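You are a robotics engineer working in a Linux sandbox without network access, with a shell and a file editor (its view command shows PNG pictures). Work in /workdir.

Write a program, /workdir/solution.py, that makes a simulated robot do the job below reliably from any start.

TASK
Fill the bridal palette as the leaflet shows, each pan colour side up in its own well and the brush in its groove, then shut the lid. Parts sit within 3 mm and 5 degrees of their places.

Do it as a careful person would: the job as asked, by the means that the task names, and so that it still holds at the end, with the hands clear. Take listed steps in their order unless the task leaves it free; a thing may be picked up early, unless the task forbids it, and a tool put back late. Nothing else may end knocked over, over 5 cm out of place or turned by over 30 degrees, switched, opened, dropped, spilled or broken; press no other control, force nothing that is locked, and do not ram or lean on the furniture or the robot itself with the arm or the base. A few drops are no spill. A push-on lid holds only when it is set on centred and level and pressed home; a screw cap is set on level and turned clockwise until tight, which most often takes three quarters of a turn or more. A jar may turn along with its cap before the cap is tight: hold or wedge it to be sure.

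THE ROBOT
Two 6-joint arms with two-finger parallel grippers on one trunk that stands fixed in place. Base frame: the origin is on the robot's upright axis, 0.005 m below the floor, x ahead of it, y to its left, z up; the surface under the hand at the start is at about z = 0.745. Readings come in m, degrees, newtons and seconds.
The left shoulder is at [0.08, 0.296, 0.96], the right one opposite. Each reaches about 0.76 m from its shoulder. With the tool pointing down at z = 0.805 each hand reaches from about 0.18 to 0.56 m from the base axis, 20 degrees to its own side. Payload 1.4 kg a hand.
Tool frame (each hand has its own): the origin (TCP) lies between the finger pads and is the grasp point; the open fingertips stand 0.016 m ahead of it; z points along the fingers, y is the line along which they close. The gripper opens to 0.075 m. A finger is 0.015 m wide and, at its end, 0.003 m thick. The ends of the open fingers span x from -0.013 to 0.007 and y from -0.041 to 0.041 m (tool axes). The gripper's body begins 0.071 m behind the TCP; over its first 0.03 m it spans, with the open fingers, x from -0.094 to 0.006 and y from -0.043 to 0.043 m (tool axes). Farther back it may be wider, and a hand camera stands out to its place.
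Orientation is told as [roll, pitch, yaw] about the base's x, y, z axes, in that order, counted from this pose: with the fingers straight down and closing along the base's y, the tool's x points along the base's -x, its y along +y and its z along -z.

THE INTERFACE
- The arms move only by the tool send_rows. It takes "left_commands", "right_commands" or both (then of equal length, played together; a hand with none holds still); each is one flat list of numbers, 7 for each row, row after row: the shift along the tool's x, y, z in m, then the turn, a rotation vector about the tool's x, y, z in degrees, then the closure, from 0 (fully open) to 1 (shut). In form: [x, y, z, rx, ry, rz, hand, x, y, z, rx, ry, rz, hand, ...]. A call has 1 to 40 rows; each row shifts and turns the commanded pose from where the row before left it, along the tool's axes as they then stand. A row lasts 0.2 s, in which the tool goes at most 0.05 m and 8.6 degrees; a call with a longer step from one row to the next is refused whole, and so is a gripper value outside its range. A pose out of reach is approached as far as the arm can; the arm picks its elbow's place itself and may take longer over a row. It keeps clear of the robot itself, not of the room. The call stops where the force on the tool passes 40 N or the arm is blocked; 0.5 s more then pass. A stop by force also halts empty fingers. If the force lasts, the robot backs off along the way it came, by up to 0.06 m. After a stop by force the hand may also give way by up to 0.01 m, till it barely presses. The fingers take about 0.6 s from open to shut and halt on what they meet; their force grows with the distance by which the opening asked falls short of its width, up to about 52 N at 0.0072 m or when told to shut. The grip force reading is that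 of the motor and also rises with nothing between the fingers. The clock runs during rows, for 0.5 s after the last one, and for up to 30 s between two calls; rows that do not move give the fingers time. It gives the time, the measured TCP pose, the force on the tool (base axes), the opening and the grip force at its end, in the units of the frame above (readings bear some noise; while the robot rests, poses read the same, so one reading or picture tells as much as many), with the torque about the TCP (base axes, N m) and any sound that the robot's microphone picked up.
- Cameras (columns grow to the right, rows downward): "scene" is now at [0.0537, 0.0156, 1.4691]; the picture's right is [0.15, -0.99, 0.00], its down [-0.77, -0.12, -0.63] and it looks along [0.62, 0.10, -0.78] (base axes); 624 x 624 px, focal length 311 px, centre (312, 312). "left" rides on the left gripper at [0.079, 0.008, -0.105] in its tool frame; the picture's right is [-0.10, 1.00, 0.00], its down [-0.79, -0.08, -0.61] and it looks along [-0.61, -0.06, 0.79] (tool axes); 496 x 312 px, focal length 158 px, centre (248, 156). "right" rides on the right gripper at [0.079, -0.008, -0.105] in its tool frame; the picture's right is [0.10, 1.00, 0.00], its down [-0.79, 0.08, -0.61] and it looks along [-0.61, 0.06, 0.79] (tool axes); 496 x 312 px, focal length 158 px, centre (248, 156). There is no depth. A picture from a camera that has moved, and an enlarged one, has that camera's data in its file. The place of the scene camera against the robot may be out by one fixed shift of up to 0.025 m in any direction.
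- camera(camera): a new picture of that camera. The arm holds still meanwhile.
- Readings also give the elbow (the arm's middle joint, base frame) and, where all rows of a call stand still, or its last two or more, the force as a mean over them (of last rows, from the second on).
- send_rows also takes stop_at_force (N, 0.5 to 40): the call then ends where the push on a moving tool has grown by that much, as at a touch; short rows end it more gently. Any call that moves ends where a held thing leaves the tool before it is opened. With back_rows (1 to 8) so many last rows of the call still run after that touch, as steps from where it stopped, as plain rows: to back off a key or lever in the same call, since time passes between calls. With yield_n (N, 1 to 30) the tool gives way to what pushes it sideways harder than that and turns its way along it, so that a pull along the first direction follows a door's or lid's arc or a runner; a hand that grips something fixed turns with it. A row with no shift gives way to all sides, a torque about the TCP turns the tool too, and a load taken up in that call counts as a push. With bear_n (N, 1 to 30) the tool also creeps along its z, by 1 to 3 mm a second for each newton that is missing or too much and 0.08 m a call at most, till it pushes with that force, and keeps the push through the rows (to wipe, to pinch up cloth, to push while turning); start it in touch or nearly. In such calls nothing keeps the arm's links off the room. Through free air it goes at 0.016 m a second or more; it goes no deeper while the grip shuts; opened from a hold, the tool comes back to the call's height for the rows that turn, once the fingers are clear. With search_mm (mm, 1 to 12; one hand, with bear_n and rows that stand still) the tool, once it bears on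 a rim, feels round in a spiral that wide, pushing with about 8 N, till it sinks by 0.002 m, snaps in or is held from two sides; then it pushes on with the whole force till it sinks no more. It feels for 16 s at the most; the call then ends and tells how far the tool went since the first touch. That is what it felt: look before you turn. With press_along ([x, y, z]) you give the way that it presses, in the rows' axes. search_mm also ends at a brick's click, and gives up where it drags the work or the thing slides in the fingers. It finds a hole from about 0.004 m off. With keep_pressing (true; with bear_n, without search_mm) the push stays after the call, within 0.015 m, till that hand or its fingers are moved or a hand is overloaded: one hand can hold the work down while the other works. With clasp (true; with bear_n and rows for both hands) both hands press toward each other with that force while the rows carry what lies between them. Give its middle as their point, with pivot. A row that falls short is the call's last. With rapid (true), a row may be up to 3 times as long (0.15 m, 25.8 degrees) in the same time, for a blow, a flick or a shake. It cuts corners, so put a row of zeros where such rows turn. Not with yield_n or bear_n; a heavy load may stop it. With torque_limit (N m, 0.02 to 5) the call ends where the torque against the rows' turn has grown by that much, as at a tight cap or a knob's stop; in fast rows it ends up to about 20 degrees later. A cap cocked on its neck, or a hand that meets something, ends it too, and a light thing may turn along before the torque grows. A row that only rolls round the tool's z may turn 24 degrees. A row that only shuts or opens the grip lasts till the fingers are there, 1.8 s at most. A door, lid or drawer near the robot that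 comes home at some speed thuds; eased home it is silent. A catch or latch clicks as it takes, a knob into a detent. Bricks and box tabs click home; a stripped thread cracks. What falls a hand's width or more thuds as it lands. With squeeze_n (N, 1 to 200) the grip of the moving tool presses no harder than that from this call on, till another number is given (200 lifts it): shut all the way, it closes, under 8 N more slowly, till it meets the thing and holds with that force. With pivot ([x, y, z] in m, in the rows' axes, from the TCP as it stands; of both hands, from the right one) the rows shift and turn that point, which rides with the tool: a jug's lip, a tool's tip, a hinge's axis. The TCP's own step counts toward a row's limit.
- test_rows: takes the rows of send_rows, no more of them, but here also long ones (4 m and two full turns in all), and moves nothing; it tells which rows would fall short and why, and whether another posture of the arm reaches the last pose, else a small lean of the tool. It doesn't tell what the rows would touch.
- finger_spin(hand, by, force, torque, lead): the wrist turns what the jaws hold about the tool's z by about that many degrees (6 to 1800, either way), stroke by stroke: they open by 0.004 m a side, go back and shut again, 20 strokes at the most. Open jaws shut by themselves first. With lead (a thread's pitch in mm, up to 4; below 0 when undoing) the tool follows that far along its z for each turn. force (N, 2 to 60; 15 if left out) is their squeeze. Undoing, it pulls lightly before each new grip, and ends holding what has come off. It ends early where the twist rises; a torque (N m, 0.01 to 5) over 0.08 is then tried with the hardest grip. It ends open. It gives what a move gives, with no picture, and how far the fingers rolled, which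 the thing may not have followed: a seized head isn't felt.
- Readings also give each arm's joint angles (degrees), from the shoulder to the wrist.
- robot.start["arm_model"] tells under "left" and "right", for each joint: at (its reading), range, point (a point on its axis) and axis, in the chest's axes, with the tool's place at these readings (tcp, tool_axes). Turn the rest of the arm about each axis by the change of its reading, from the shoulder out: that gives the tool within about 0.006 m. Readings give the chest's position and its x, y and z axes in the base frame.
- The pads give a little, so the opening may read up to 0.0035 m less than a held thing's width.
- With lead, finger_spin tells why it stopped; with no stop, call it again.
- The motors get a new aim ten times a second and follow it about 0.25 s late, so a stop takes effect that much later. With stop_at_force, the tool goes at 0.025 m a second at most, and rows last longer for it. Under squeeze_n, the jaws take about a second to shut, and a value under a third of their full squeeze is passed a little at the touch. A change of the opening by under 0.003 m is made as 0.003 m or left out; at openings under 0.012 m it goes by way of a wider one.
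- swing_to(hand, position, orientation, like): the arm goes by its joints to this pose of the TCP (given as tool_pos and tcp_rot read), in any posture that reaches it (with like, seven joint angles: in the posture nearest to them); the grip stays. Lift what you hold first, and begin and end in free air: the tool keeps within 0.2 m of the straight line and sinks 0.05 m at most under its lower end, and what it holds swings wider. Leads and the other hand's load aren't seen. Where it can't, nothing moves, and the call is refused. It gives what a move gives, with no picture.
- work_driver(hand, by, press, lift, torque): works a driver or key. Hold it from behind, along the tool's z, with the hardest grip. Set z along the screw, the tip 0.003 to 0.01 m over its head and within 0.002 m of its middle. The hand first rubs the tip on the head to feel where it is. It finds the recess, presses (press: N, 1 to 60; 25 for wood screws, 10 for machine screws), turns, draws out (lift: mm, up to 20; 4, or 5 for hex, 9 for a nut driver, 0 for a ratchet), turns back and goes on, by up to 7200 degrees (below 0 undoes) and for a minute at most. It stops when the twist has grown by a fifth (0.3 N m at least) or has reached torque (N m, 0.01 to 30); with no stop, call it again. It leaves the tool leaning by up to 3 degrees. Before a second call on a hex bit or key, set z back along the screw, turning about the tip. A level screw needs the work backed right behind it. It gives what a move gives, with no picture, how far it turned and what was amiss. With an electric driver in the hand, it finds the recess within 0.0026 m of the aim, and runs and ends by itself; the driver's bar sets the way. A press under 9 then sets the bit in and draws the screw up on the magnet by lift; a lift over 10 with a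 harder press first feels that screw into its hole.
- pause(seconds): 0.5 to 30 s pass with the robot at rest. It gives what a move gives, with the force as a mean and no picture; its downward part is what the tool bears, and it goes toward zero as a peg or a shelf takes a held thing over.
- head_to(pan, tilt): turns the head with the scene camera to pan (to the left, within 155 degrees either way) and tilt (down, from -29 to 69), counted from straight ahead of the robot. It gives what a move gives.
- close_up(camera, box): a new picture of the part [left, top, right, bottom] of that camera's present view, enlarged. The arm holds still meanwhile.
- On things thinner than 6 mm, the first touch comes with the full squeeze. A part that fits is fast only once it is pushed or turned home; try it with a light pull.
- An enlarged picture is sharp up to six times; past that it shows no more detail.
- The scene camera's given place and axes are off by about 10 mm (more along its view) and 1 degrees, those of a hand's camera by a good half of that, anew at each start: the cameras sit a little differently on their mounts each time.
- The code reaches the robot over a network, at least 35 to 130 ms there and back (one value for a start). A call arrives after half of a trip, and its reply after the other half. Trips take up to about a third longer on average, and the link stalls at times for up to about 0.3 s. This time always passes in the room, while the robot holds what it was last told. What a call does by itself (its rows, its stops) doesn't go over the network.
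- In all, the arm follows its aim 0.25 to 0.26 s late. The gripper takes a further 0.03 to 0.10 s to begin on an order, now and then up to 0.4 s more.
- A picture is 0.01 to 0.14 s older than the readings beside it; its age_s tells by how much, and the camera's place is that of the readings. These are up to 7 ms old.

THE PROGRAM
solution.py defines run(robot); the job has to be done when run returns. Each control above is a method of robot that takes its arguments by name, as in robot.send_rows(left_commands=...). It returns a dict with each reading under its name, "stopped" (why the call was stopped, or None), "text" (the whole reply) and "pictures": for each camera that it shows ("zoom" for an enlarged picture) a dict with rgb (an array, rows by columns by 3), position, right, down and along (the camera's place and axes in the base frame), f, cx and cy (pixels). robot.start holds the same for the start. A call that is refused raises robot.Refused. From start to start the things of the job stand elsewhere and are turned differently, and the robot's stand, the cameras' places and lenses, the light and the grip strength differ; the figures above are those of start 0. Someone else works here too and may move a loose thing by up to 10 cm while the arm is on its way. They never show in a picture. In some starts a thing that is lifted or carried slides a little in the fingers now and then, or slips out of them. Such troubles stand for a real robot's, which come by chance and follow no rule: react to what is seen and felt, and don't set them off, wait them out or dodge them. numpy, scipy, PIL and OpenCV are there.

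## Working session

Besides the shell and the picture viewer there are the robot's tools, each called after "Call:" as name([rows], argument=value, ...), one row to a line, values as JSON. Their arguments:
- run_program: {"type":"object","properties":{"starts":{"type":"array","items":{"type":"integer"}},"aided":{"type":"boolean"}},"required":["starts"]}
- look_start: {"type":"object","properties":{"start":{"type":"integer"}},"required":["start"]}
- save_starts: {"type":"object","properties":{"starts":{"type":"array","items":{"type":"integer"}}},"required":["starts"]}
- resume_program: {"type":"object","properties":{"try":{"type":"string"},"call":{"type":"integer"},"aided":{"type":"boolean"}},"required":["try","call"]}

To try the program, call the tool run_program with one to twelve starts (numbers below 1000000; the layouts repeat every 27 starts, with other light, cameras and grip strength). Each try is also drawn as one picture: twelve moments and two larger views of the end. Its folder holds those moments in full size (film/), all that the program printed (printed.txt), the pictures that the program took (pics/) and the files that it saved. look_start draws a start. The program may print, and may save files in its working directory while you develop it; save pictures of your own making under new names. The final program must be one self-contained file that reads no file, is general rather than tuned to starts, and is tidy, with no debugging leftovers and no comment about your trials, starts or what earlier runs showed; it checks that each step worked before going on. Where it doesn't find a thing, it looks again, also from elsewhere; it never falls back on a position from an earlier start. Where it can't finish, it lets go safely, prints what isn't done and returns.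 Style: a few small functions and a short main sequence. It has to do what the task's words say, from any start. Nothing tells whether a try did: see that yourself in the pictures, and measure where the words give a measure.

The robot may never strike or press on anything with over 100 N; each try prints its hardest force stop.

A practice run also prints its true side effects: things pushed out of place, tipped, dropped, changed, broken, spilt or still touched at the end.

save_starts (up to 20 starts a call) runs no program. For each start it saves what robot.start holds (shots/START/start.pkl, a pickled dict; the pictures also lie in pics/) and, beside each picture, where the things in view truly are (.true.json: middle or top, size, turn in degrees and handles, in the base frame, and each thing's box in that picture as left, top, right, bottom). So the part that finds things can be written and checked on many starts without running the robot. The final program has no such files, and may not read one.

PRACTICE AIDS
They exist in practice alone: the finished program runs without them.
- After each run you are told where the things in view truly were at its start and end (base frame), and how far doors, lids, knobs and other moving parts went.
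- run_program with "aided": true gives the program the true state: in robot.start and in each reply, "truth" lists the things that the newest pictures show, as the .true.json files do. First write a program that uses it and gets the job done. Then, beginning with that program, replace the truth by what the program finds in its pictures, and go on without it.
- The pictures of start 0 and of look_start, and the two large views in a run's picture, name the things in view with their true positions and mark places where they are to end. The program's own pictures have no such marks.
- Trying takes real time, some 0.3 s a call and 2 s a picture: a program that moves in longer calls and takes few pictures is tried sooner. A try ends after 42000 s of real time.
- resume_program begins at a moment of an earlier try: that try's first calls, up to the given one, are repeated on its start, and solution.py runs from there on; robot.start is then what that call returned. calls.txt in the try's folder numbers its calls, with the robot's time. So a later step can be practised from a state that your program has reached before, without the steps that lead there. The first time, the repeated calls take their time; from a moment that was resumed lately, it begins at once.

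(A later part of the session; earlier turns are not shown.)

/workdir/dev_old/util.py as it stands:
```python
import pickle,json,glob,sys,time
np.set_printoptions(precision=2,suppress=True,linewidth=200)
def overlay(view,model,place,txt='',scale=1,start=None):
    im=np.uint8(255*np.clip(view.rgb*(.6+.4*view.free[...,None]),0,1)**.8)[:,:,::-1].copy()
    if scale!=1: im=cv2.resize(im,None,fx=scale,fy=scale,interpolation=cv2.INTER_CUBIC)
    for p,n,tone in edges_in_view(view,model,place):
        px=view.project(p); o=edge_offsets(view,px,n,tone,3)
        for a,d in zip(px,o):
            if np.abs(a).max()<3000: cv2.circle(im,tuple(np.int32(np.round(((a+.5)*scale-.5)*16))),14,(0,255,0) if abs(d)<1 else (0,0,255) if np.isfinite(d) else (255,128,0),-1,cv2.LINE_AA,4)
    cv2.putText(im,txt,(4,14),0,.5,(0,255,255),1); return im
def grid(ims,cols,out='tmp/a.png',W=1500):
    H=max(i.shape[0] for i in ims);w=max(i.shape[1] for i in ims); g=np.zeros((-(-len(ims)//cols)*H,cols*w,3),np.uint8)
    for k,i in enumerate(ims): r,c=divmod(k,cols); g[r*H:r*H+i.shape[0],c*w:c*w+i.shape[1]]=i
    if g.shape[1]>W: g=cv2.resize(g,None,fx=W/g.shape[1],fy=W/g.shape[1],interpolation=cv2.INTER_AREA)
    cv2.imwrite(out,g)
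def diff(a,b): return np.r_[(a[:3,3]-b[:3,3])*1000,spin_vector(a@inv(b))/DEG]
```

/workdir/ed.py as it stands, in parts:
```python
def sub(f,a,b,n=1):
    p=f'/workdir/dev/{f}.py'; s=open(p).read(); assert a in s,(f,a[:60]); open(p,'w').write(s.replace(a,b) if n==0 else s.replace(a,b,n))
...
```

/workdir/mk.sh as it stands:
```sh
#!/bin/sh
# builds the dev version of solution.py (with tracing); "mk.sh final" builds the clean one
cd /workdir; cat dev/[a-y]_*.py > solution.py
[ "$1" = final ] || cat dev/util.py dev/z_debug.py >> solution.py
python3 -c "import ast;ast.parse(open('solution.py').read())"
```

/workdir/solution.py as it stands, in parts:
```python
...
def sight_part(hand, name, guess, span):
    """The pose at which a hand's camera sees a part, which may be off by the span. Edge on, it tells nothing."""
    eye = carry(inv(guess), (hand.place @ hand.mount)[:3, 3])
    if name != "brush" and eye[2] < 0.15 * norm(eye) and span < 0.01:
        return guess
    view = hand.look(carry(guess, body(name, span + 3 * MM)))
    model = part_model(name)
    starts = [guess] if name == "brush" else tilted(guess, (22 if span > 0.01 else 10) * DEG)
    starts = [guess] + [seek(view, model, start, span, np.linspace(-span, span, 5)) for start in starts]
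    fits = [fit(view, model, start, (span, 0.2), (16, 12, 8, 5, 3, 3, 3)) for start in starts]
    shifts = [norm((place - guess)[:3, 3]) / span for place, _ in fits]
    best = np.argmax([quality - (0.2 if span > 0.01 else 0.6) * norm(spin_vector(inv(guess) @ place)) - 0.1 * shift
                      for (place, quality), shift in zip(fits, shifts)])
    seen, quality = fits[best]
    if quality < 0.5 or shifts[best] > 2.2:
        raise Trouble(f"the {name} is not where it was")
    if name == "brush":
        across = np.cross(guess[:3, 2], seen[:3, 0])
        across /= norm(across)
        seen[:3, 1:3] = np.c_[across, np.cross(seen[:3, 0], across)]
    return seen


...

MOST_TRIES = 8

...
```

```bash
cd /workdir && cat dev/d_arm.py dev/e_scene.py
```

```text
# ---------------------------------------------------------------- arms

SIDES = {"left": 1, "right": -1}
TIP = pose((6 * MM, 0, 16 * MM))            # the fingertips in the tool frame; hand poses refer to them
WIDEST = 75 * MM
WRIST_TO_TIP = TIP[:3, 3] + (0.044, 0, 0.1662)
UPPER_ARM, FOREARM, ELBOW_KINK, WRIST = 0.264, np.hypot(0.245, 0.06), np.arctan2(0.06, 0.245), 0.0741
JOINT_RANGE = np.array([[-100, -40, 30, -80, -75, -112], [100, 100, 160, 84, 75, 112]]) * DEG
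PLAY = np.array([0.34, 1.4, 0.76, 0.67, 0.63, 0.55]) * DEG     # how far friction lets each joint trail its aim
SAG = np.array([0, 0.17, 0.08, 0.05, 0, 0]) * DEG
STIFFNESS = np.array([80, 80, 80, 10, 10, 10])                 # of the joints, in N m per radian
TRUNK_FRONT, TRUNK_TOP, SHOULDER_RADIUS = 0.169, 0.865, 0.07


def arm_root(side):
    return np.array([0.06, 0.3 * SIDES[side], 0.96])


def forward(side, joints):
    """The hand pose for these joint angles."""
    pitches = np.cumsum(joints[1:4]) - (0, ELBOW_KINK, 0)
    links = np.array([UPPER_ARM, FOREARM, WRIST])
    swing = spin(UP * joints[0])
    wrist = swing @ (0.02 + links @ np.sin(pitches), 0, links @ np.cos(pitches))
    axes = swing @ spin([0, pitches[2], 0]) @ spin([joints[4], 0, 0]) @ spin(UP * joints[5])
    return pose(arm_root(side) + wrist + axes @ WRIST_TO_TIP, axes)


def inverse(side, hands):
    """The joint angles for one hand pose or many; out of reach the elbow comes out straight."""
    x, y, z = np.moveaxis(hands[..., :3, 3] - hands[..., :3, :3] @ WRIST_TO_TIP - arm_root(side), -1, 0)
    swing = np.arctan2(y, x)
    cos, sin = np.cos(swing)[..., None], np.sin(swing)[..., None]
    outward, sideways = cos * hands[..., 0, :] + sin * hands[..., 1, :], cos * hands[..., 1, :] - sin * hands[..., 0, :]
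    pitch = np.arctan2(outward[..., 2], hands[..., 2, 2]) % (2 * np.pi)
    out, up = np.hypot(x, y) - 0.02 - WRIST * np.sin(pitch), z - WRIST * np.cos(pitch)
    bend = np.arccos(np.clip((out ** 2 + up ** 2 - UPPER_ARM ** 2 - FOREARM ** 2) / (2 * UPPER_ARM * FOREARM), -1, 1))
    shoulder = np.arctan2(out, up) - np.arctan2(FOREARM * np.sin(bend), UPPER_ARM + FOREARM * np.cos(bend))
    elbow = bend + ELBOW_KINK
    return np.stack([swing, shoulder, elbow, pitch - shoulder - elbow, -np.arcsin(np.clip(sideways[..., 2], -1, 1)),
                     np.arctan2(sideways[..., 0], sideways[..., 1])], axis=-1)


def finger_points(opening, heights):
    """Corners of both fingers' cross-sections at these distances behind the tips, in the hand's frame."""
    return np.array([[(x, side * (opening / 2 + y), -height) for height in heights
                      for x in np.linspace(0, -14 * MM - 0.8 * height, 3) for y in (0, 3 * MM + 0.28 * height)]
                     for side in (-1, 1)])


BULK = np.vstack([lattice((-100, -50, 0), (-55, 0, 55), (-87,)), lattice((84,), (-20, 20), (-112,)),
                  lattice((98,), (-20, 20), (-130,))]) * MM         # corners of the gripper's body and its camera


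class Arm:
    """One arm as its motors read it, driven so as to make up for the friction of its joints."""

    def __init__(self, robot, side):
        self.robot, self.side = robot, side
        self.heard = ""
        self.note(robot.start)
        self.aim = self.read
        self.trend = np.zeros(6)
        self.closure = 0.0

    def note(self, reply):
        self.heard += str(reply.get("heard", ""))
        self.load = reply[self.side + "_contact_force"][2]
        axes = Rotation.from_euler("xyz", reply[self.side + "_tcp_rot"], degrees=True).as_matrix() @ DOWNWARD
        self.read = pose(reply[self.side + "_tool_pos"], axes) @ TIP
        self.joints = inverse(self.side, self.read)
        self.opening = reply[self.side + "_opening"]

    def send(self, aims, **options):
        """Plays rows through these sets of joint aims, and keeps track of the pose that the motors aim at."""
        tool, rows = self.aim @ inv(TIP), []
        for aim in aims:
            start, end = tool, forward(self.side, aim) @ inv(TIP)
            for share in np.linspace(0, 1, step_count(start, end, 0.048, 8.3 * DEG) + 1)[1:]:
                step = inv(tool) @ blend(start, end, share)
                shift, turn = step[:3, 3].round(4), (spin_vector(step) / DEG).round(2)
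                tool = tool @ pose(shift, spin(turn * DEG))
                rows += [float(value) for value in (*shift, *turn, self.closure)]
        for first in range(0, len(rows), 280):
            reply = self.robot.send_rows(**{self.side + "_commands": rows[first:first + 280]}, **options)
            self.note(reply)
            if reply["stopped"] or "out of reach" in reply["text"]:
                self.aim = self.read
                raise Trouble(f"the {self.side} arm was stopped short")
        self.aim = tool @ TIP

    def drive(self, targets, stride, **options):
        """Goes in straight lines through the targets, each joint led by as much as it trails."""
        here, joints, aims = self.read, self.joints, []
        for target in targets:
            count = step_count(here, target, stride, 6 * DEG)
            shares = np.arange(1, count + 1) / count
            if target is targets[-1]:
                shares = np.r_[shares[:-1], 1 - np.array([0.4, 0.12, 0]) / count]
            for share in shares:
                step = inverse(self.side, blend(here, target, share)) - joints
                joints = joints + step
                self.trend = np.clip(self.trend + np.clip(step / (0.03 * DEG), -1, 1), -1, 1)
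                aims.append(joints + self.trend * PLAY - SAG)
            here = target
        self.send(aims + aims[-1:], **options)

    def renew_aim(self):
        """In free air, sets the motors' aim outright, since a stop leaves it uncertain."""
        tool = self.read @ inv(TIP)
        angles = Rotation.from_matrix(tool[:3, :3] @ DOWNWARD).as_euler("xyz", degrees=True)
        reply = self.robot.swing_to(hand=self.side, position=tool[:3, 3].tolist(), orientation=angles.tolist())
        self.aim, self.trend = self.read, np.zeros(6)
        self.note(reply)

    def bear(self, force):
        """Presses straight down on what the hand touches, with each joint aimed as far off as that bends it."""
        levers = np.array([(forward(self.side, self.joints + step) - forward(self.side, self.joints))[2, 3]
                           for step in np.eye(6) * 1e-5]) / 1e-5
        self.trend = np.zeros(6)
        self.send(np.linspace(inverse(self.side, self.aim), self.joints - SAG - force * levers / STIFFNESS, 6)[1:])

    def spread(self, opening):
        """Sets the opening for the next move."""
        self.closure = float(np.clip(1 - opening / WIDEST, 0, 1))

    def work_fingers(self, opening, **options):
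        """Opens or shuts the fingers, with the joints eased first so that the hand stays where it is."""
        self.trend, eased = np.zeros(6), self.joints - SAG
        self.send([eased])
        self.spread(opening)
        self.send([eased] * 2, **options)


class Hand(Arm):
    """An arm with its camera. Its poses are told in the scene camera's world, to which each look ties it."""

    def __init__(self, robot, side):
        super().__init__(robot, side)
        self.camera = Camera(robot, side)
        self.mount = inv(self.read) @ camera_pose(self.camera.whole)
        self.shift, self.twist = pose(), pose()
        self.corrections = []
        self.holding = None

    @property
    def place(self):
        return self.shift @ self.read @ self.twist

    def correct(self, place):
        self.shift = pose(place[:3, 3] - self.read[:3, 3])
        self.twist = pose(axes=self.read[:3, :3].T @ place[:3, :3])

    def still_holds(self):
        if self.holding and self.opening < 2 * half_width(self.holding[0]) - 6 * MM:
            self.holding = None
        return bool(self.holding)

    def remember(self):
        self.corrections.append(np.r_[self.shift[:3, 3], spin_vector(self.twist)])

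    def recall(self, other):
        """Goes back to the usual correction, since the last look may have been at a thing that had been moved."""
        if self.corrections or other.corrections:
            self.shift = pose(np.median(self.corrections * 2 + other.corrections[:3], axis=0)[:3])
        if self.corrections:
            self.twist = pose(axes=spin(np.median(self.corrections, axis=0)[3:]))

    def as_read(self, places):
        return inv(self.shift) @ places @ inv(self.twist)

    def strain(self, places):
        """A cost of poses that grows as a joint nears the end of its range, or the hand the robot's trunk."""
        joints, corners = inverse(self.side, self.as_read(places)), carry(self.as_read(places), BULK)
        leeway = np.minimum(joints - JOINT_RANGE[0], JOINT_RANGE[1] - joints).min(axis=-1)
        gap = np.minimum(np.maximum(corners[..., 0] - TRUNK_FRONT, corners[..., 2] - TRUNK_TOP),
                         norm((corners - arm_root(self.side))[..., :2], axis=-1) - SHOULDER_RADIUS).min(axis=-1)
        return (np.exp(1 - leeway / (8 * DEG)) + np.exp(3.5 - gap / (6 * MM)) + 0.2 * joints[..., 5] ** 2
                + 100 * ((leeway < -5 * DEG) | (gap < 5 * MM)))

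    def over(self, place, height):
        """The pose raised by that height, and drawn toward the shoulder as far as the arm needs it."""
        inward = (arm_root(self.side) - place[:3, 3]) * (1, 1, 0)
        shares = np.linspace(0, 2 * height, 8)
        places = np.array([pose(UP * height + inward * share) @ place for share in shares])
        return places[np.argmin(self.strain(places) + 40 * shares)]

    def go(self, *places, stride=0.03, **options):
        self.drive([self.as_read(place) for place in places], stride, **options)

    def settle(self, target):
        """Goes to a near target. The joints stick and slip, so that may take a few short moves."""
        lead = np.zeros(3)
        for _ in range(3):
            self.go(pose(lead) @ target, stride=0.004)
            error = (self.place - target)[:3, 3]
            if norm(error * (1, 1, 0.6)) < 1.3 * MM:
                return
            lead -= 0.4 * np.clip(error, -3 * MM, 3 * MM)

    def touch_down(self, target, beyond):
        """Sinks to the target, and on by no more than beyond. Tells whether something bears the hand."""
        for depth in np.arange(4 * MM, beyond + 1 * MM, 4 * MM):
            self.go(raised(target, -depth), stride=0.005)
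            if (self.place - target)[2, 3] + depth > 3.5 * MM:
                return True
        return False

    def park(self):
        rest = self.shift @ hand_pose((0.25, 0.48 * SIDES[self.side], 0.92), 0, 0) @ self.twist
        rise = max(0, 0.9 - self.read[2, 3])
        if norm((rest - self.place)[:3, 3]) > 0.01:
            for way in ([self.over(self.place, rise / 2), self.over(self.place, rise), rest], [rest]):
                with suppress(Trouble):
                    self.go(*way, stride=0.04)
                    break
            self.renew_aim()

    def look(self, points):
        view = self.camera.view(self.place @ self.mount, points)
        for finger in finger_points(self.opening + (3 if self.holding and self.opening > 20 * MM else -1) * MM, (-1 * MM, 70 * MM)):
            view.cover(carry(self.place, finger))
        return view

    def sight_fingers(self):
        """Finds where the camera sits on its mount, from two looks at the open fingertips that agree."""
        eyes = []
        for darkness in (0.42, 0.42, 0.36, 0.36, 0.5, 0.5, 0.42):
            tips = np.array([(0, side * (self.opening / 2 + 1.2 * MM), 0) for side in (-1, 1)])
            view = self.camera.view(self.mount, tips * 1.8)
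            rays = np.c_[(fingertips(view, darkness) - view.centre) / view.focus, (1, 1)] @ self.mount[:3, :3].T
            across = [np.eye(3) - np.outer(ray, ray) / (ray @ ray) for ray in rays]
            eye = np.linalg.pinv(sum(across)) @ (across[0] @ tips[0] + across[1] @ tips[1])
            tr('eye', (eye - self.mount[:3, 3]) * 1000, norm(across[0] @ (eye - tips[0])) * 1000)
            if norm(across[0] @ (eye - tips[0])) < 2 * MM and norm(eye - self.mount[:3, 3]) < 45 * MM:
                alike = [other for other in eyes if norm(other - eye) < 1.5 * MM]
                if alike:
                    self.mount[:3, 3] = (eye + alike[0]) / 2
                    return
                eyes.append(eye)
            self.go(pose((0, -0.04 * SIDES[self.side], -0.01)) @ self.place)
        raise Trouble(f"the {self.side} camera does not show its fingertips")

# ---------------------------------------------------------------- the table from above

CELL = 2 * MM
MAP_X, MAP_Y = np.arange(0.1, 0.8, CELL), np.arange(-0.62, 0.62, CELL)
MARGINS = (1, 2, 4, 8)                      # in cells: the widenings of the height map that a pose is tried against


def cells(points):
    """The map's column and row for points on the table."""
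    return (points[..., 1::-1] - (MAP_Y[0], MAP_X[0])) / CELL


def cell_point(index, height):
    row, column = np.unravel_index(index, (len(MAP_X), len(MAP_Y)))
    return np.array([MAP_X[row], MAP_Y[column], height])


def lookup(layer, points):
    columns, rows = np.moveaxis(np.int32(np.round(cells(points))), -1, 0)
    return layer[np.clip(rows, 0, len(MAP_X) - 1), np.clip(columns, 0, len(MAP_Y) - 1)]


def paint(layer, pixels, value):
    return cv2.fillConvexPoly(layer, cv2.convexHull(np.int32(np.round(pixels))), value)


def from_above(views, height):
    """The views' colours on the map's cells at that height, and where any of them shows the cell."""
    points = np.stack(np.broadcast_arrays(MAP_X[:, None], MAP_Y, height), axis=-1)
    colours, shown = np.zeros(points.shape, np.float32), np.zeros(points.shape[:2], bool)
    for view in views:
        pixels = view.project(points)
        free = sample(view.free, pixels) > 0.9
        colours[free] = sample(view.rgb, pixels)[free]
        shown |= free
    return colours, shown


def backdrop(colours, shown):
    """The cells that show no table but the leaflet or the room behind it."""
    _, labels, sizes, _ = cv2.connectedComponentsWithStats(np.uint8((likeness(colours, "wood") > 0.5) | ~shown))
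    other = np.uint8((labels == 0) | (sizes[labels, cv2.CC_STAT_AREA] < 300))
    labels = cv2.connectedComponents(cv2.morphologyEx(other, cv2.MORPH_OPEN, disc(12)))[1]
    return cv2.dilate(np.uint8(np.isin(labels, labels[-1]) & (labels > 0)), disc(2)) > 0


def matches(layer, shapes, yaws, height, count):
    """The level poses at which a layer best matches the shapes, given as (points, weight) and painted in turn."""
    reach = int(max(norm(points[:, :2], axis=1).max() for points, _ in shapes) / CELL) + 1
    scores = []
    for yaw in yaws:
        kernel = np.zeros((2 * reach + 1, 2 * reach + 1), np.float32)
        for points, weight in shapes:
            paint(kernel, carry(level((0, 0, 0), yaw), points)[:, 1::-1] / CELL + reach, weight)
        kernel /= np.where(kernel > 0, kernel[kernel > 0].sum(), -kernel[kernel < 0].sum())
        scores.append(cv2.filter2D(np.float32(layer), -1, kernel, borderType=cv2.BORDER_REPLICATE))
    scores, found = np.array(scores), []
    for _ in range(count):
        turn, index = divmod(np.argmax(scores), layer.size)
        found.append((level(cell_point(index, height), yaws[turn]), scores.max()))
        row, column = np.unravel_index(index, layer.shape)
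        scores[np.abs(wrap(yaws - yaws[turn])) < np.pi / 2, max(0, row - 12):row + 13, max(0, column - 12):column + 13] = -1
    return found


def tilted(place, angle):
    """The pose itself, and tipped by that angle to six sides."""
    return [place] + [place @ pose(axes=spin(axis * angle)) for axis in circle(1, 6)[0]]


def is_seated(name, error, slack):
    """Whether a part with this pose against its seat lies over its place."""
    if name == "brush":
        return np.all(np.abs(error[:2, 3]) < np.array([1.9, 2.5]) * MM * slack) and abs(heading(error)) < 2 * DEG * slack
    turned = name in SQUARES and abs(wrap(heading(error), np.pi / 2)) > 4 * DEG * slack
    return norm(error[:2, 3]) < 2.5 * MM * slack and not turned


class Scene:
    """What the scene camera last showed: the palette, the parts, and how high everything else stands."""

    def __init__(self, robot):
        self.robot = robot
        self.camera = Camera(robot, "scene")
        self.eye = camera_pose(self.camera.whole)
        self.table, self.levelled = 0.745, False
        self.palette, self.lid = None, LID_OPEN
        self.parts, self.filled = {}, {}        # the poses of all parts, and of the seated ones in the palette's frame
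        self.just_laid, self.visited = [], []
        self.brush_lead = 0.5 * MM              # how far along its groove the brush is aimed off the middle

    def look(self, points):
        return self.camera.view(self.eye, points)

    def turn_head(self, pan, tilt):
        self.robot.head_to(pan=pan, tilt=tilt)
        self.eye, self.levelled = camera_pose(self.robot.camera(camera="scene")["pictures"]["scene"]), False

    def survey(self, other_views=()):
        views = [self.look(lattice((0.2, 0.76), (0.02 * -side, 0.58 * side), (self.table,))) for side in (-1, 1)]
        self.find_palette(views)
        for view in views:
            view.place = self.eye
        views = [*views, *other_views]
        for view in views:
            view.cover(carry(self.palette @ lid_pose(self.lid), lid_body(4 * MM)))
        self.find_parts(views)
        self.map_ground(views[:2])

    def behind_lid(self, palettes, part):
        """Whether, with the palette at each of these poses, the open lid is over a part or in front of it."""
        sight = np.linspace(part[:3, 3], self.along_sight(self.eye, part, self.table + 0.11)[:3, 3], 3)
        x, y, _ = np.moveaxis(carry(inv(palettes), sight), -1, 0)
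        return np.any((np.abs(x) < PALETTE[0] + 20 * MM) & (y > HINGE) & (y < HINGE + 120 * MM), axis=-1)

    def find_palette(self, views):
        colours, shown = from_above(views, self.table + PALETTE[2])
        colours[~shown | (MAP_X < 0.22)[:, None]] = WOOD
        dark = -np.clip(np.maximum(3 * np.ptp(colours, axis=2), colours.max(axis=2)), 0.45, 0.85)
        wells = [(carry(seat(name), body(name, -2 * MM)), -2) for name in list(LEAFLET)[:-1]]
        shapes = [(base_body(14 * MM) - (0, 14 * MM, 0), -1), (base_body(), 1), *wells]
        model = palette_model(self.filled)
        for guess, _ in matches(dark, shapes, np.arange(0, 360, 4) * DEG, self.table + PALETTE[2], 3):
            view = self.look(carry(guess, base_body(25 * MM)))
            guess = seek(view, model, guess, 10 * MM, (0,) if self.levelled else np.linspace(-0.04, 0.04, 5))
            place, quality = fit(view, model, guess, (0.03, 0.1))
            if quality > 0.45:
                break
        else:
            raise Trouble("the palette is not to be seen")
        self.check_seats(view, place)
        if not self.levelled:
            self.eye = level(place[:3, 3], heading(place)) @ inv(place) @ self.eye
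            self.table, self.levelled = place[2, 3] - PALETTE[2], True
        self.palette = level(self.along_sight(self.eye, place, self.table + PALETTE[2])[:3, 3], heading(place))

    def check_seats(self, view, palette):
        """Checks the part that was just laid in, and less strictly that the earlier ones are still there."""
        slacks = {**dict.fromkeys(self.filled, 2), **dict.fromkeys(self.just_laid, 1)}
        self.filled, self.just_laid = {}, []
        for name, slack in slacks.items():
            seen, quality = self.fit_on(view, name, palette @ seat(name), 0)
            error = inv(palette @ seat(name)) @ seen
            if quality > 0.4 / slack and is_seated(name, error, slack):
                self.filled[name] = seat(name) @ pose(error[:3, 3] / 2)
            elif name == "brush" and norm(error[:2, 3]) < 7 * MM:
                self.brush_lead -= 0.6 * error[0, 3]

    def lid_is_up(self):
        """Whether the filled palette still lies open to view."""
        filled = dict(self.filled)
        try:
            self.survey()
            return len(self.filled) == len(filled)
        except Trouble:
            return False
        finally:
            self.filled = filled

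    def find_lid(self):
        """Whether the lid lies flat on the palette; if it does, it tells anew where the palette stands."""
        top = self.palette[2, 3]
        colours, _ = from_above([self.look(carry(self.palette, base_body(0.12)))], top + LID_THICKNESS)
        yaws = heading(self.palette) + np.arange(-40, 41, 2) * DEG
        red = cv2.morphologyEx(np.float32(likeness(colours, "lid")), cv2.MORPH_CLOSE, disc(5))
        (place, score), = matches(red, [(base_body(14 * MM), -1), (base_body(), 1)], yaws, top, 1)
        tr("NOTE lid score", score, diff(place, self.palette))
        if score > 0.65:
            self.palette = place
        return score > 0.65

    @staticmethod
    def along_sight(eye, place, height):
        """The pose moved along the line of sight to that height."""
        sight = place[:3, 3] - eye[:3, 3]
        return pose(sight * (height - place[2, 3]) / sight[2]) @ place

    def fit_on(self, view, name, guess, tilt):
        """Fits a part that lies about as high as guessed and may be tilted by about that much."""
        starts = [guess] if name == "brush" or not tilt else tilted(guess, tilt)
        fits = [fit(view, part_model(name), start, (4 * MM, 0.2), (8, 5, 3, 3, 3)) for start in starts]
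        place, quality = max(fits, key=lambda result: result[1] - 0.1 * slope(result[0]))
        if name == "brush":
            butt, neck = (self.along_sight(view.place, place @ pose((x, 0, 0)), guess[2, 3])[:3, 3] for x in HANDLE[0, [0, -1]])
            place = point_brush(view, level((butt + neck) / 2, np.arctan2(*(neck - butt)[1::-1])))
        return self.along_sight(view.place, place, guess[2, 3]), quality

    def find_parts(self, views):
        """Gives each part its likeliest place. One that has gone behind the lid likely still lies there."""
        colours, shown = from_above(views, self.table + 16 * MM)
        colours[backdrop(colours, shown)] = WOOD
        found = [(1.9, name, place) for name, place in self.parts.items() if self.behind_lid(self.palette, place)]
        found += [each for name in LEAFLET if name not in self.filled for each in self.sightings(name, views, colours)]
        self.parts = {name: self.palette @ inside for name, inside in self.filled.items()}
        for merit, name, place in sorted(found, key=lambda each: self.visits(*each[1:]) - each[0]):
            if merit > 1.45 and all(norm((place - other)[:2, 3]) > 15 * MM for other in self.parts.values()):
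                self.parts.setdefault(name, place)

    def visits(self, name, place):
        """How often a hand has gone for the part at that place before."""
        return sum(name == sought and norm((place - spot)[:2, 3]) < 10 * MM for sought, spot in self.visited)

    def sightings(self, name, views, colours):
        """The places that look most like a part, each with a merit from 0 to 3."""
        yaws = np.arange(0, 180, 4) if name == "brush" else np.arange(0, 90, 10) if name in SQUARES else np.zeros(1)
        shapes = [(body(name, 7 * MM), -1), (body(name), 1)]
        if name == "brush":
            shapes = [(points * (0.77, 1, 1), weight) for points, weight in shapes]
        layer = likeness(colours, name) * (np.clip((colours.max(axis=2) - 0.6) / 0.2, 0, 1) if name == "cream" else 1)
        for guess, score in matches(layer, shapes, yaws * DEG, self.table + 16 * MM, 3):
            if score > 0.2:
                guess = guess @ pose((-HANDLE_MIDDLE * (name == "brush"), 0, 0))
                view = max(views, key=lambda view: sample(view.free, view.project(carry(guess, body(name)))).sum())
                place, quality = self.fit_on(view, name, guess, 22 * DEG)
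                yield 2 * score + quality, name, place

    def map_ground(self, views):
        """Maps the boards, and whatever else is neither bare table, palette nor part."""
        for view in views:
            view.cover(carry(self.palette, base_body(4 * MM)))
            for name, place in self.parts.items():
                view.cover(carry(place, body(name, 4 * MM)))
        colours, shown = from_above(views, self.table + BOARD_HEIGHT)
        light = colours.max(axis=2)
        felt = np.uint8((likeness(colours, "felt") > 0.5) & (light > 0.3))
        boards = np.zeros_like(felt)
        solid = cv2.morphologyEx(felt, cv2.MORPH_OPEN, disc(2))
        joined = solid.copy()
        for name, place in self.parts.items():
            paint(joined, cells(carry(place, body(name, 12 * MM))), 1)
        labels = cv2.connectedComponents(joined)[1] * solid
        for label in np.unique(labels)[1:]:
            paint(boards, np.argwhere(labels == label)[:, ::-1], 1)
        boards = cv2.dilate(boards & (felt | ~shown), disc(2))
        other = np.uint8(shown & (felt == 0) & ((likeness(colours, "wood") < 0.5) | (light < 0.25)))
        other = cv2.morphologyEx(other, cv2.MORPH_OPEN, np.ones((3, 3)))
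        self.ground = np.float32(self.table + np.maximum(boards * BOARD_HEIGHT, other * 21 * MM))
        for name, place in self.parts.items():
            if name not in self.filled:
                under = carry(place, body(name, -4 * MM))
                on_palette = np.all(np.abs(carry(inv(self.palette), place[:3, 3])[:2]) < PALETTE[:2])
                dip = half_width(name) * np.sin(slope(place))
                floor = PALETTE[2] - min(dip, WELL_DEPTH / 2) if on_palette else max(dip, BOARD_HEIGHT * min(1, 2 * lookup(boards, under).mean()))
                self.parts[name] = self.along_sight(self.eye, place, self.table + floor + stand(name))

    def relief(self, without=None):
        """Height maps of all things but one, widened by each of MARGINS."""
        hulls = [carry(place, body(name)) for name, place in self.parts.items()
                 if name != without and not (without == "palette" and name in self.filled)]
        if without != "palette":
            lid = self.palette @ lid_pose(self.lid)
            hulls.append(carry(self.palette, base_body()))
            hulls += [carry(lid, (lid_body() - (0, k * LID_LENGTH, 0)) / (1, 20, 1)) for k in range(20)]
        heights = self.ground.copy()
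        for hull in hulls:
            heights = np.maximum(heights, paint(np.zeros_like(heights), cells(hull), hull[:, 2].max()))
        return [cv2.dilate(heights, disc(margin)) for margin in MARGINS]
```

```bash
cd /workdir && cat dev/f_plan.py dev/h_palette.py dev/z_debug.py; cat sm.py
```

```text
# ---------------------------------------------------------------- choosing grips and ways

ROOMS = np.array([18, 12, 8]) * MM          # by how much the fingers may open wider than a part
RELEASE = 5 * MM
RELAY_COST = 3.0                            # what it is worth to avoid putting a part down on the way


def crowding(relief, places, opening):
    """A cost of hand poses that grows as the fingers, the gripper's body or its camera come near to things."""
    fingers = carry(places, finger_points(opening, np.array([0, 4, 9, 15, 30, 55]) * MM).reshape(-1, 3))
    bulk = carry(places, BULK)
    cost = 4 * np.exp(np.minimum((lookup(relief[-1], bulk) - bulk[..., 2]).max(axis=-1) / (8 * MM), 4))
    for heights, weight in zip(relief, (5, 1.2, 0.4, 0.1)):
        depths = np.clip((lookup(heights, fingers) - fingers[..., 2]) / (3 * MM), 0, 1)
        cost = cost + weight * (0.7 * depths.max(axis=-1) + 0.06 * depths.sum(axis=-1))
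    return cost


def grips(name):
    """Hand poses in the part's frame, by symmetry and kind, and how awkward each is."""
    kinds = lattice(*(((0, np.pi), (-0.04, -0.02, -0.005, 0.02)) if name == "brush" else ((0,), (0,))),
                    np.arange(-21, 73, 3) * DEG)
    places = []
    for yaw, along, lean in kinds:
        depth = (3 if name == "brush" else 4.5 if name in SQUARES else 7) + 14 * min(0, np.sin(lean))
        tip = np.array([4 * np.sin(lean) - 7 * np.cos(lean), 0, -depth]) * MM
        places.append(level((along, 0, 0), yaw) @ hand_pose(tip, 0, lean))
    leans = kinds[:, 2] / DEG
    awkward = np.abs(leans - 15) / 40 + np.maximum(0, -leans) / 8 + np.abs(kinds[:, 1] + 0.005) / 0.05
    holds = symmetries(name)[:, None] @ np.array(places)
    return holds, awkward + 5 * np.abs(holds[..., 2, 1])


def laying_cost(hand, relief, name, places):
    """A cost of hand poses for laying a part in; under a strong lean the camera sees the wells badly."""
    places = raised(places, 4 * MM)
    lean = np.arccos(np.clip(-places[..., 2, 2], -1, 1))
    return (hand.strain(places) + crowding(relief, places, 2 * half_width(name) + 1 * MM) / 2
            + (np.maximum(0, lean - 24 * DEG) / (6 * DEG)) ** 2 + 3 * np.abs(places[..., 2, 1]))


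def best_grip(scene, hands, name, part, relief, relay_cost):
    """The cost, hand, grip and opening that serve best to take the part and then to lay it in."""
    holds, awkward = grips(name)
    choices = []
    for hand in hands:
        laying = laying_cost(hand, relief, name, scene.palette @ seat(name) @ holds).min(axis=0)
        base = awkward + np.minimum(laying, relay_cost) + hand.strain(part @ holds)
        likely = base < base.min() + 15
        for rank, opening in enumerate(2 * half_width(name) + ROOMS):
            costs = base[likely] + crowding(relief, part @ holds[likely], opening) + 0.4 * rank
            choices.append((costs.min(), hand, holds[likely][np.argmin(costs)], opening))
    return min(choices, key=lambda choice: choice[0])


def relay_pose(scene, hands, hand):
    """Where a hand best puts its part on the bare table, to be taken anew."""
    name, held = hand.holding
    relief, grip = scene.relief(name), inv(held)
    lean = np.clip(np.arctan2(-grip[2, 0], -grip[2, 2]), 0, 38 * DEG)
    drop = carry(hand_pose((0, 0, 0), 0, lean) @ held, body(name))[:, 2].min()
    places = np.array([hand_pose((x, y, scene.table - drop), yaw, lean) for x, y, yaw in
                       lattice(np.arange(0.25, 0.5, 0.025), np.arange(-0.4, 0.41, 0.04), np.arange(0, 360, 20) * DEG)])
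    extent = body(name, 22 * MM).max(axis=0)
    around = carry(places @ held, lattice(np.linspace(-1, 1, 9), np.linspace(-1, 1, 5), (0,)) * extent)
    taken = lookup(relief[2], around) > scene.table + 2 * MM
    costs = (hand.strain(places) + crowding(relief, places, 2 * half_width(name) + ROOMS[0])
             + 2 * taken.any(axis=1) + 30 * taken.mean(axis=1) + norm(places[:, :2, 3] - (0.32, 0), axis=1) / 0.15)
    shortlist = [index for turn in range(18) for index in turn + 18 * np.argsort(costs[turn::18])[:4] if costs[index] < 50]
    best, least = None, np.inf
    for index in sorted(shortlist, key=lambda index: costs[index]):
        if costs[index] < least:
            part = places[index] @ held
            cost = costs[index] + best_grip(scene, hands, name, level(part[:3, 3], heading(part)), relief, 10)[0]
            if cost < least:
                best, least = places[index], cost
    if best is None:
        raise Trouble(f"there is no room to put the {name} down")
    return best


def travel(scene, hand, target):
    """Takes a hand to the target, clear of everything; a part is carried low."""
    name, held = hand.holding or (None, None)
    heights = scene.relief(name)[-1]
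    points = np.vstack([BULK, *finger_points(WIDEST, (0, 0.04)), *([carry(held, body(name))] if name else [])])
    clearance = 12 * MM if name else 40 * MM
    choices = []
    for height, bend in lattice((0.04, 0.06, 0.09, 0.13, 0.17), (0.0, 0.05, -0.04, 0.1)):
        first, last = (hand.over(end, max(0, scene.table + height - end[2, 3])) for end in (hand.place, target))
        halfway = forward(hand.side, (inverse(hand.side, first) + inverse(hand.side, last)) / 2)
        halfway[:3, 3] = (first + last)[:3, 3] / 2 - (bend, 0, 0)
        way = np.array([blend(end, halfway, share) for end in (first, last) for share in np.linspace(0, 1, 12)])
        swept = carry(way, points)
        lack = max(0, clearance - (swept[..., 2] - lookup(heights, swept)).min())
        choices.append((500 * lack + 20 * height + 4 * abs(bend) + max(3, hand.strain(way).max()), first, halfway, last))
    hand.go(*min(choices, key=lambda choice: choice[0])[1:], target)

# ---------------------------------------------------------------- handling the palette

LID_TIPPED = 60 * DEG                       # from here on the lid can be pushed down without shifting the base
ASIDE = 35 * MM                             # how far toward its own side the hand works on the lid


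def stance_poses(scene, stances):
    places = np.tile(pose(), (len(stances), 1, 1))
    places[:, :3, :3] = Rotation.from_rotvec(stances[:, 2:] * UP).as_matrix()
    places[:, :2, 3], places[:, 2, 3] = stances[:, :2], scene.palette[2, 3]
    return places


def stance_cost(scene, stances):
    """How unhandy it is to have the palette at each (x, y, yaw), for both arms and for the parts around it."""
    x, y, yaw = stances.T
    hidden = sum(scene.behind_lid(stance_poses(scene, stances), place) for place in scene.parts.values())
    return (((x - 0.365) / 0.04) ** 2 + np.exp((0.33 - x) / 0.015) + (y / 0.09) ** 2
            + np.abs(wrap(yaw + np.pi / 2)) / (10 * DEG) + 3 * hidden)


def sliding_way(scene):
    """Free poses of the palette, one after another, that lead to a handier one; none if it stands well."""
    relief = scene.relief("palette")
    start = np.array([*scene.palette[:2, 3], heading(scene.palette)])
    outline = np.vstack([rectangle(*PALETTE[:2], 48)[0], base_body()]) * (1, 1.12, 0) + (0, 8 * MM, 0)
    lid = carry(lid_pose(scene.lid), lid_body())

    def spots(stances, points):
        flat = (points[:, 0] + 1j * points[:, 1]) * np.exp(1j * stances[..., 2:])
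        return np.stack([flat.real + stances[..., :1], flat.imag + stances[..., 1:2]], axis=-1)

    def blocked(stances, heights=relief[2]):
        return ((lookup(heights, spots(stances, outline)) > scene.table + 2 * MM).sum(axis=-1)
                + (spots(stances, lid)[..., 0] > max(0.6, spots(start, lid)[:, 0].max() + 5 * MM)).sum(axis=-1))

    def between(first, last):
        return first + np.linspace(0, 1, 16)[:, None, None] * (last - first)

    facing = start[2] + wrap(-np.pi / 2 - start[2])
    yaws = np.r_[np.linspace(start[2], facing, 4), facing - 10 * DEG, facing + 10 * DEG]
    stances = lattice(np.arange(0.28, 0.56, 0.01), start[1] + np.arange(-0.18, 0.181, 0.006), yaws)
    stances = stances[blocked(stances) == 0]
    first_legs = stances[np.all(np.diff(blocked(between(start, stances)), axis=0) <= 0, axis=0)]
    costs = stance_cost(scene, stances) - stance_cost(scene, start[None]) + 0.5 * blocked(stances, relief[-1])
    costs[norm((stances - start) * (1, 1, 0.1), axis=1) < 18 * MM] = 0
    for goal in stances[np.argsort(costs)][:min(600, np.sum(costs < -2))]:
        halts = first_legs[blocked(between(first_legs, goal)).sum(axis=0) == 0]
        if len(halts):
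            lengths = sum(norm((halts - end) * (1, 1, 0.1), axis=1) ** 2 for end in (start, goal))
            grazes = sum(blocked(between(halts, end), relief[-1]).sum(axis=0) for end in (start, goal))
            halt = halts[np.argmin(lengths + 0.0005 * grazes)]
            return stance_poses(scene, np.vstack([between(start, halt), between(halt, goal)[1:]])[:, 0])
    return None


def draw_palette(scene, hands, way):
    """Pinches the palette between two empty wells and slides it as far along the way as that grip allows."""
    relief, choices = scene.relief(), []
    for rank, pair in enumerate((("green", "purple"), ("gold", "brown"), ("cream", "pink"), ("purple", "brown"))):
        first, second = (seat(name)[:3, 3] * (1, 1, 0) for name in pair)
        opening = min(WIDEST, norm(second - first) - 4 * MM)
        for hand, (yaw, lean) in itertools.product(hands, lattice((-90, 90), range(0, 44, 4)) * DEG):
            middle = level((first + second) / 2, np.arctan2(*(second - first)[1::-1]) + yaw)
            grip = middle @ hand_pose((-5 * MM * np.cos(2 * lean), 0, -WELL_DEPTH), 0, lean)
            strains = np.maximum.accumulate(np.maximum(hand.strain(way @ grip), hand.strain(raised(way @ grip, 25 * MM))))
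            count = np.sum(strains < 3)
            if count > 1 and not set(pair) & set(scene.filled):
                cost = crowding(relief, raised(way[0] @ grip, 8 * MM), opening) + strains[count - 1] - 0.4 * count
                choices.append((cost + 2 * lean + 0.4 * rank, hand, way[:count] @ grip, opening))
    if not choices:
        raise Trouble("no hand can draw the palette")
    _, hand, places, opening = min(choices, key=lambda choice: choice[0])
    hand.spread(opening)
    visit_palette(scene, hand, hand.over(places[0], 70 * MM))
    hand.go(raised(places[0], 20 * MM), stride=0.015)
    sight_palette(scene, hand, carry(scene.palette, base_body(8 * MM)), 8 * MM)
    hand.go(raised(places[0], -1 * MM), stride=0.015)
    hand.work_fingers(0, squeeze_n=30)
    lead = np.zeros(3)
    for leg in np.array_split(places, min(len(places), 5)):
        hand.go(*pose(lead) @ leg[::-2][::-1], stride=0.015)
        lead[:2] = np.clip(lead[:2] + 0.7 * (leg[-1] - hand.place)[:2, 3], -0.015, 0.015)
    let_go(hand, 12 * MM)


def hold_base(scene, hand):
    """Bears from the side, with shut fingers, on a front corner of the palette, where the lid comes last."""
    side = SIDES[hand.side]
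    spot = scene.palette @ hand_pose((-85 * MM * side, -37 * MM, 0), (90 - 62 * side) * DEG, 45 * DEG)
    lookout = scene.palette @ hand_pose((-70 * MM * side, -25 * MM, 60 * MM), (90 - 45 * side) * DEG, 20 * DEG)
    hand.spread(WIDEST)
    visit_palette(scene, hand, lookout)
    hand.go(raised(spot, 50 * MM))
    sight_palette(scene, hand, carry(scene.palette, base_body(10 * MM)), 10 * MM)
    hand.spread(0)
    hand.go(raised(spot, 12 * MM), stride=0.008)
    hand.touch_down(raised(spot, 4 * MM), 16 * MM)
    hand.bear(15)
    if hand.load < 7 or norm((hand.place - spot)[:3, 3]) > 12 * MM:
        raise Trouble("the palette is not held down")


def on_lid(scene, hand, angle, radius, aside=0.0, beyond=0.0):
    """The hand as upright as it can be on the lid's back, with the fingertips that much beyond where they touch."""
    point = carry(scene.palette @ lid_pose(angle), (-aside * SIDES[hand.side], -radius, LID_THICKNESS))
    yaw = np.arctan2(*(point - arm_root(hand.side))[1::-1])
    leans = np.arange(11, 55) * DEG
    places = np.array([hand_pose(point, yaw, lean) @ pose((0, 0, beyond)) for lean in leans])
    return places[np.argmin(hand.strain(places) + 4 * leans)]


def tip_lid(scene, holder, closer, lead):
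    """One hand holds the base while the other reaches behind the lid and tips it over, leading it by that much."""
    hold_base(scene, holder)
    closer.spread(WIDEST)
    visit_palette(scene, closer, on_lid(scene, closer, 85 * DEG, LID_LENGTH + 20 * MM, ASIDE))
    arc = [on_lid(scene, closer, angle, LID_LENGTH, ASIDE, np.interp(angle, (np.pi / 2, LID_OPEN), (22 * MM, 38 * MM)))
           for angle in np.linspace(LID_OPEN, LID_TIPPED, 10)]
    behind = on_lid(scene, closer, LID_OPEN + 11 * DEG, LID_LENGTH + 28 * MM, ASIDE, 33 * MM)
    closer.spread(0)
    arc = [pose(-share * lead * scene.palette[:3, 1]) @ place for share, place in zip(np.linspace(1, 0.3, 10), arc)]
    closer.go(behind @ pose((0, 0, -90 * MM)))
    closer.go(behind, *arc, stride=0.015)
    LOGLID(scene, [holder, closer])
    holder.bear(0)
    outward = pose(-0.08 * SIDES[holder.side] * scene.palette[:3, 0])
    holder.go(holder.place @ pose((0, 0, -15 * MM)), raised(outward @ holder.place, 40 * MM), stride=0.015)
    holder.park()


def lower_lid(scene, hand):
    arc = [on_lid(scene, hand, angle, 112 * MM, ASIDE) for angle in np.linspace(LID_TIPPED, 4 * DEG, 9)]
    hand.spread(0)
    hand.go(raised(arc[0], 50 * MM))
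    hand.go(*arc, stride=0.012)
    hand.park()
    if not scene.find_lid():
        raise Trouble("the lid is still open")


def press_lid(scene, hand):
    """Presses on the lid's front edge, harder and harder. Tells whether the catch clicked or bore more than it needs."""
    front = on_lid(scene, hand, 2 * DEG, 118 * MM)
    hand.spread(0)
    hand.go(hand.over(front, 0.12), raised(front, 25 * MM))
    hand.heard, borne = "", 0
    if hand.touch_down(raised(front, 10 * MM), 24 * MM):
        for force in (12, 20, 28, 35, 40):
            if "click" not in hand.heard and borne < 30:
                hand.bear(force)
                borne = hand.load
        LOGLID(scene, [hand, hand])
        hand.bear(0)
    hand.park()
    return "click" in hand.heard or borne >= 30


def shut_lid(scene, hands, tries):
    """Goes on with the lid from where it stands. Tells whether it is shut and caught."""
    tries["lid"] += 1
    holder, closer = hands if (scene.palette[1, 3] < 0) == (tries["lid"] % 3 != 2) else hands[::-1]
    if scene.lid_is_up():
        tip_lid(scene, holder, closer, min(tries["lid"] + 1, 5) * 10 * MM)
        lower_lid(scene, closer)
    elif not scene.find_lid():
        lower_lid(scene, closer)
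    return press_lid(scene, closer) and scene.find_lid()

# ======== dev only
ROUNDS=20
import os,traceback
_T=[]; _REC=[]; _ST={'n':0,'truth':None}; _OUT=globals().get('_OUT','.')
def tr(*a): _T.append(f"[{len(_REC)}] "+' '.join(f'{x:.2f}' if isinstance(x,(float,np.floating)) else str(x) for x in a))
def note_trouble(t): tr('TROUBLE',t)
def _img(im,tag):
    _ST['n']+=1; cv2.imwrite(f"{_OUT}/d{len(_REC):03d}_{tag}.jpg",im,[1,85])
class _Rec:
    def __init__(s,r): s.r=r; s.start=r.start; s.Refused=r.Refused
    def __getattr__(s,k):
        def f(**a):
            r=getattr(s.r,k)(**a); q=dict(r); q['pictures']={n:{**p,'rgb':cv2.imencode('.png',np.asarray(p['rgb']))[1]} for n,p in (r.get('pictures') or {}).items()}
            _REC.append((k,a,q))
            for x in r:
                if (x in('stopped','heard') or 'out of reach' in x) and r[x]: tr('NOTE',str(r[x])[:110])
            return r
        return f
_fit=fit; _F=[]
def fit(v,m,*a):
    r=_fit(v,m,*a); _F.append((r[1],v,m,r[0])); return r
_DS=[]; _lk=Hand.look
def _look(h,p): _ST['view']=_lk(h,p); return _ST['view']
Hand.look=_look
def _ds(kind,hand,**k): v=_ST['view']; _DS.append(dict(kind=kind,i=len(_REC),eye=v.place,free=np.packbits(v.free>0),gains=hand.camera.gains,side=hand.side,**k))
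def _wrap(name,after=None,before=None):
    f=globals()[name]
    def g(*a,**k):
        if before: before(*a)
        r=None
        try: r=f(*a,**k); return r
        finally:
            if after: after(r,*a)
    globals()[name]=g
def _best(tag):
    if not _F: return 0
    q,v,m,X=max(_F,key=lambda x:x[0]); _img(overlay(v,m,X,f'{tag} {q:.2f}'),tag); _F.clear(); return q
def _rel(scene,hand):
    if not hand.holding: return ''
    n,h=hand.holding; e=inv(scene.palette@seat(n))@hand.place@h
    return f"seat {(e[:3,3]*1000).round(1)} tilt {slope(e)/DEG:.1f} yaw {wrap(heading(e),np.pi/2)/DEG:.1f} {_truth(n).replace(n,'')}"
def _b(scene,hand,*a): _F.clear(); _ST['p']=hand.place; _ST['scene']=scene
_wrap('sight_palette',lambda r,scene,hand,p,s:tr('   pal q',_best('pal'),'corr',diff(hand.place,_ST['p']).round(1),_rel(scene,hand)),_b)
_wrap('sight_part',lambda r,hand,n,g,s:tr('   part q',_best(n),'corr',None if r is None else diff(r,g).round(1),None if r is None else f'tilt {slope(r)/DEG:.1f} tip {(hand.place-r)[:3,3]*1000}'),lambda *a:_F.clear())
_wrap('check_hold',lambda r,hand:tr('   hold',hand.opening*1000,hand.holding and hand.holding[1][:3,3]*1000,_rel(_ST['scene'],hand)))
_wrap('sight_palette',lambda r,scene,hand,p,s:_ds('pal',hand,guess=scene.palette,span=s,filled=dict(scene.filled)))
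_wrap('sight_part',lambda r,hand,n,g,s:_ds(n,hand,guess=g,span=s,held=bool(hand.holding)))
def _hp(p): return f"{p[:3,3].round(3).tolist()} yaw {heading(p)/DEG:.0f} lean {180-slope(p)/DEG:.0f}"
_wrap('travel',None,lambda scene,hand,t:tr('  travel',hand.side,_hp(t),'strain',hand.strain(t)))
_wrap('place_part',None,lambda s,h,n,c:tr('PART',n))
_wrap('shut_lid',None,lambda *a:tr('LID'))
_wrap('look_elsewhere',None,lambda *a:tr('NOTE elsewhere'))
_wrap('put_down',None,lambda *a:tr(' put_down'))
_wrap('lay_in',None,lambda *a:tr(' lay_in'))
_wrap('draw_palette',None,lambda s,h,w:tr('DRAW to',w[-1][:2,3].round(3).tolist(),heading(w[-1])/DEG,'via',w[15][:2,3].round(3).tolist(),heading(w[15])/DEG))
_mg=Scene.map_ground
def _map(s,views):
    raw=[View({'rgb':v.rgb*255,'f':v.focus,'cx':v.centre[0]+.5,'cy':v.centre[1]+.5},v.place) for v in views]
    _mg(s,views); _ST['scene']=s; _F.clear(); _img(mapim(s,raw),'map')
    tr('survey pal',s.palette[:3,3].round(3).tolist(),heading(s.palette)/DEG,'missing',[k for k in LEAFLET if k not in s.parts],'filled',len(s.filled),[(k,((p-seat(k))[:2,3]*1000).round(1).tolist(),round(slope(p)/DEG)) for k,p in list(s.filled.items())[-1:]],_ST.get('last') and _truth(_ST['last']))
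Scene.map_ground=_map
_sf=Hand.sight_fingers
def _sight(h): m=h.mount.copy(); _sf(h); tr('mount',h.side,(h.mount-m)[:3,3]*1000)
Hand.sight_fingers=_sight
_rng=np.random.default_rng(3)
def DROP(): d=_rng.random()<.5; tr('   touch',d); return d
def JITTER(): return pose((*_rng.uniform(-2.5,2.5,2)*MM,0))
_NAMES='gold orange brown green blue purple pink cream brush'.split()
def _truth(n):
    for k,a,r in _REC[::-1]:
        t=r.get('truth')
        if k=='close_up' and t: break
    else: return ''
    p=[x for x in t if x['name']=='bridal palette']
    if not p: return ''
    P=level(np.array(p[0]['centre'])+UP*.008,p[0]['yaw']*DEG)@pose((*seat(n)[:2,3],0))
    c=[(carry(inv(P),x['centre'])*1000,x['tilt']) for x in t if x['name'].endswith('w brush' if n=='brush' else ' pan')]
    if not c: return ''
    e,tl=min(c,key=lambda x:norm(x[0])); return f'TRUE {n} {e.round(1)} {tl}'
_lg=let_go
def let_go(h,*a): _ST['last']=h.holding and h.holding[0]; b=h.read; _lg(h,*a); tr('   let_go moved',diff(h.read,b).round(1),h.opening*1000,_ST['last'] and _truth(_ST['last']))

def AFTER(s,h,n):
    with suppress(Trouble): sight_palette(s,h,n,.008)
def LOGLID(s,hs):
    t=s.robot.camera(camera='scene').get('truth',[])
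    tr('lid',[x.get('now') or (x['centre'],x.get('yaw'),x.get('tilt')) for x in t if x['name'] in('palette lid','bridal palette')],*[(carry(inv(s.palette),h.place[:3,3])*1000).round() for h in hs],hs[0].load,hs[1].load,hs[1].heard)
_run=run
def run(robot):
    global _rng; _rng=np.random.default_rng(int(robot.start['left_tool_pos'][0]*1e4))
    try: _run(_Rec(robot))
    except Exception: tr(traceback.format_exc()); print('CRASH')
    open(_OUT+'/trace.txt','w').write('\n'.join(_T)+'\n')
    pickle.dump(_DS,open(_OUT+'/ds.pkl','wb'))
    if _OUT=='.': pickle.dump((robot.start,_REC),open('rec.pkl','wb'))
_se=Hand.settle; _go=Hand.go; _SE=[]
def _settle(h,t):
    log=[]
    def g(*p,**k):
        q0=h.joints; _go(h,*p,**k); q=inverse(h.side,h.as_read(t)); log.append(dict(want=(q-q0)/DEG,short=(q-h.joints)/DEG,trend=h.trend,lead=(inverse(h.side,h.aim)-h.joints)/DEG,err=(h.place-t)[:3,3]*1000,q=h.joints/DEG,i=len(_REC),side=h.side))
    h.go=g
    try: _se(h,t)
    finally: del h.go; _SE.append(log); pickle.dump(_SE,open(_OUT+'/se.pkl','wb'))
Hand.settle=_settle
# short summary of traces (only what is unusual): python3 sm.py runs/011_*
import sys,re
for d in sys.argv[1:]:
    L=open(d+'/trace.txt').read().split('\n'); print('==',d); cur=''; filled=0; n0=0; plain=True; ok=[]
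    for l in L:
        l=re.sub(r' +',' ',l); n,_,t=l.partition(' ')
        if t.startswith(('PART','DRAW','LID')): cur=n+' '+t.replace('PART ','').split(' via')[0]; n0=int(n[1:-1]); plain=True
        elif t.startswith('travel'): w=t.split(); cur+=f' {w[1][0].upper()}{w[8]}'
        elif t.startswith('put_down'): cur+=' DOWN'
        elif t.startswith('NOTE'): cur+=t[4:60].split('[')[0]; plain=False
        elif t.startswith('TROUBLE'): cur+=' !!'+n+t[7:60]; plain=False
        elif t.startswith('survey'):
            m=re.search(r'missing (\[.*?\]) filled (\d)',t); k=int(n[1:-1])-n0; e=re.search(r'TRUE \w+ \[(.*?)\]',t); e=[abs(float(x)) for x in e[1].split()] if e else [0,0,0]
            if plain and int(m[2])==filled+1 and k<60 and max(e)<2 and e[2]<1.5: ok.append(k)
            elif cur or m[1]!='[]': print(cur,'->',m[2],m[1] if m[1]!='[]' else '',t[11:t.index('missing')] if 'DRAW' in cur or not cur else t[t.index('TRUE'):] if 'TRUE' in t and 'DOWN' not in cur else '')
            cur=''; filled=int(m[2])
        elif not l.startswith('[') and l.strip() or 'Traceback' in l: cur+='\n'+l
    print(cur,'| plain:',*ok)
```

```bash
cd /workdir && cat ed.py && python3 - <<'E'
from ed import *
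sub('i_main','MOST_TRIES = 8','MOST_TRIES = 14')
sub('g_parts','if quality < 0.5 or shifts[best] > 2.2:','if quality < (0.42 if name == "cream" and span < 0.01 else 0.5) or shifts[best] > 2.2:')
E
./mk.sh && wc -l solution.py
```

```text
def sub(f,a,b,n=1):
    p=f'/workdir/dev/{f}.py'; s=open(p).read(); assert a in s,(f,a[:60]); open(p,'w').write(s.replace(a,b) if n==0 else s.replace(a,b,n))
def cut(f,a,b,new):
    p=f'/workdir/dev/{f}.py'; s=open(p).read(); i=s.index(a); j=s.index(b,i+1) if b else len(s); open(p,'w').write(s[:i]+new+s[j:])
1596 solution.py
```

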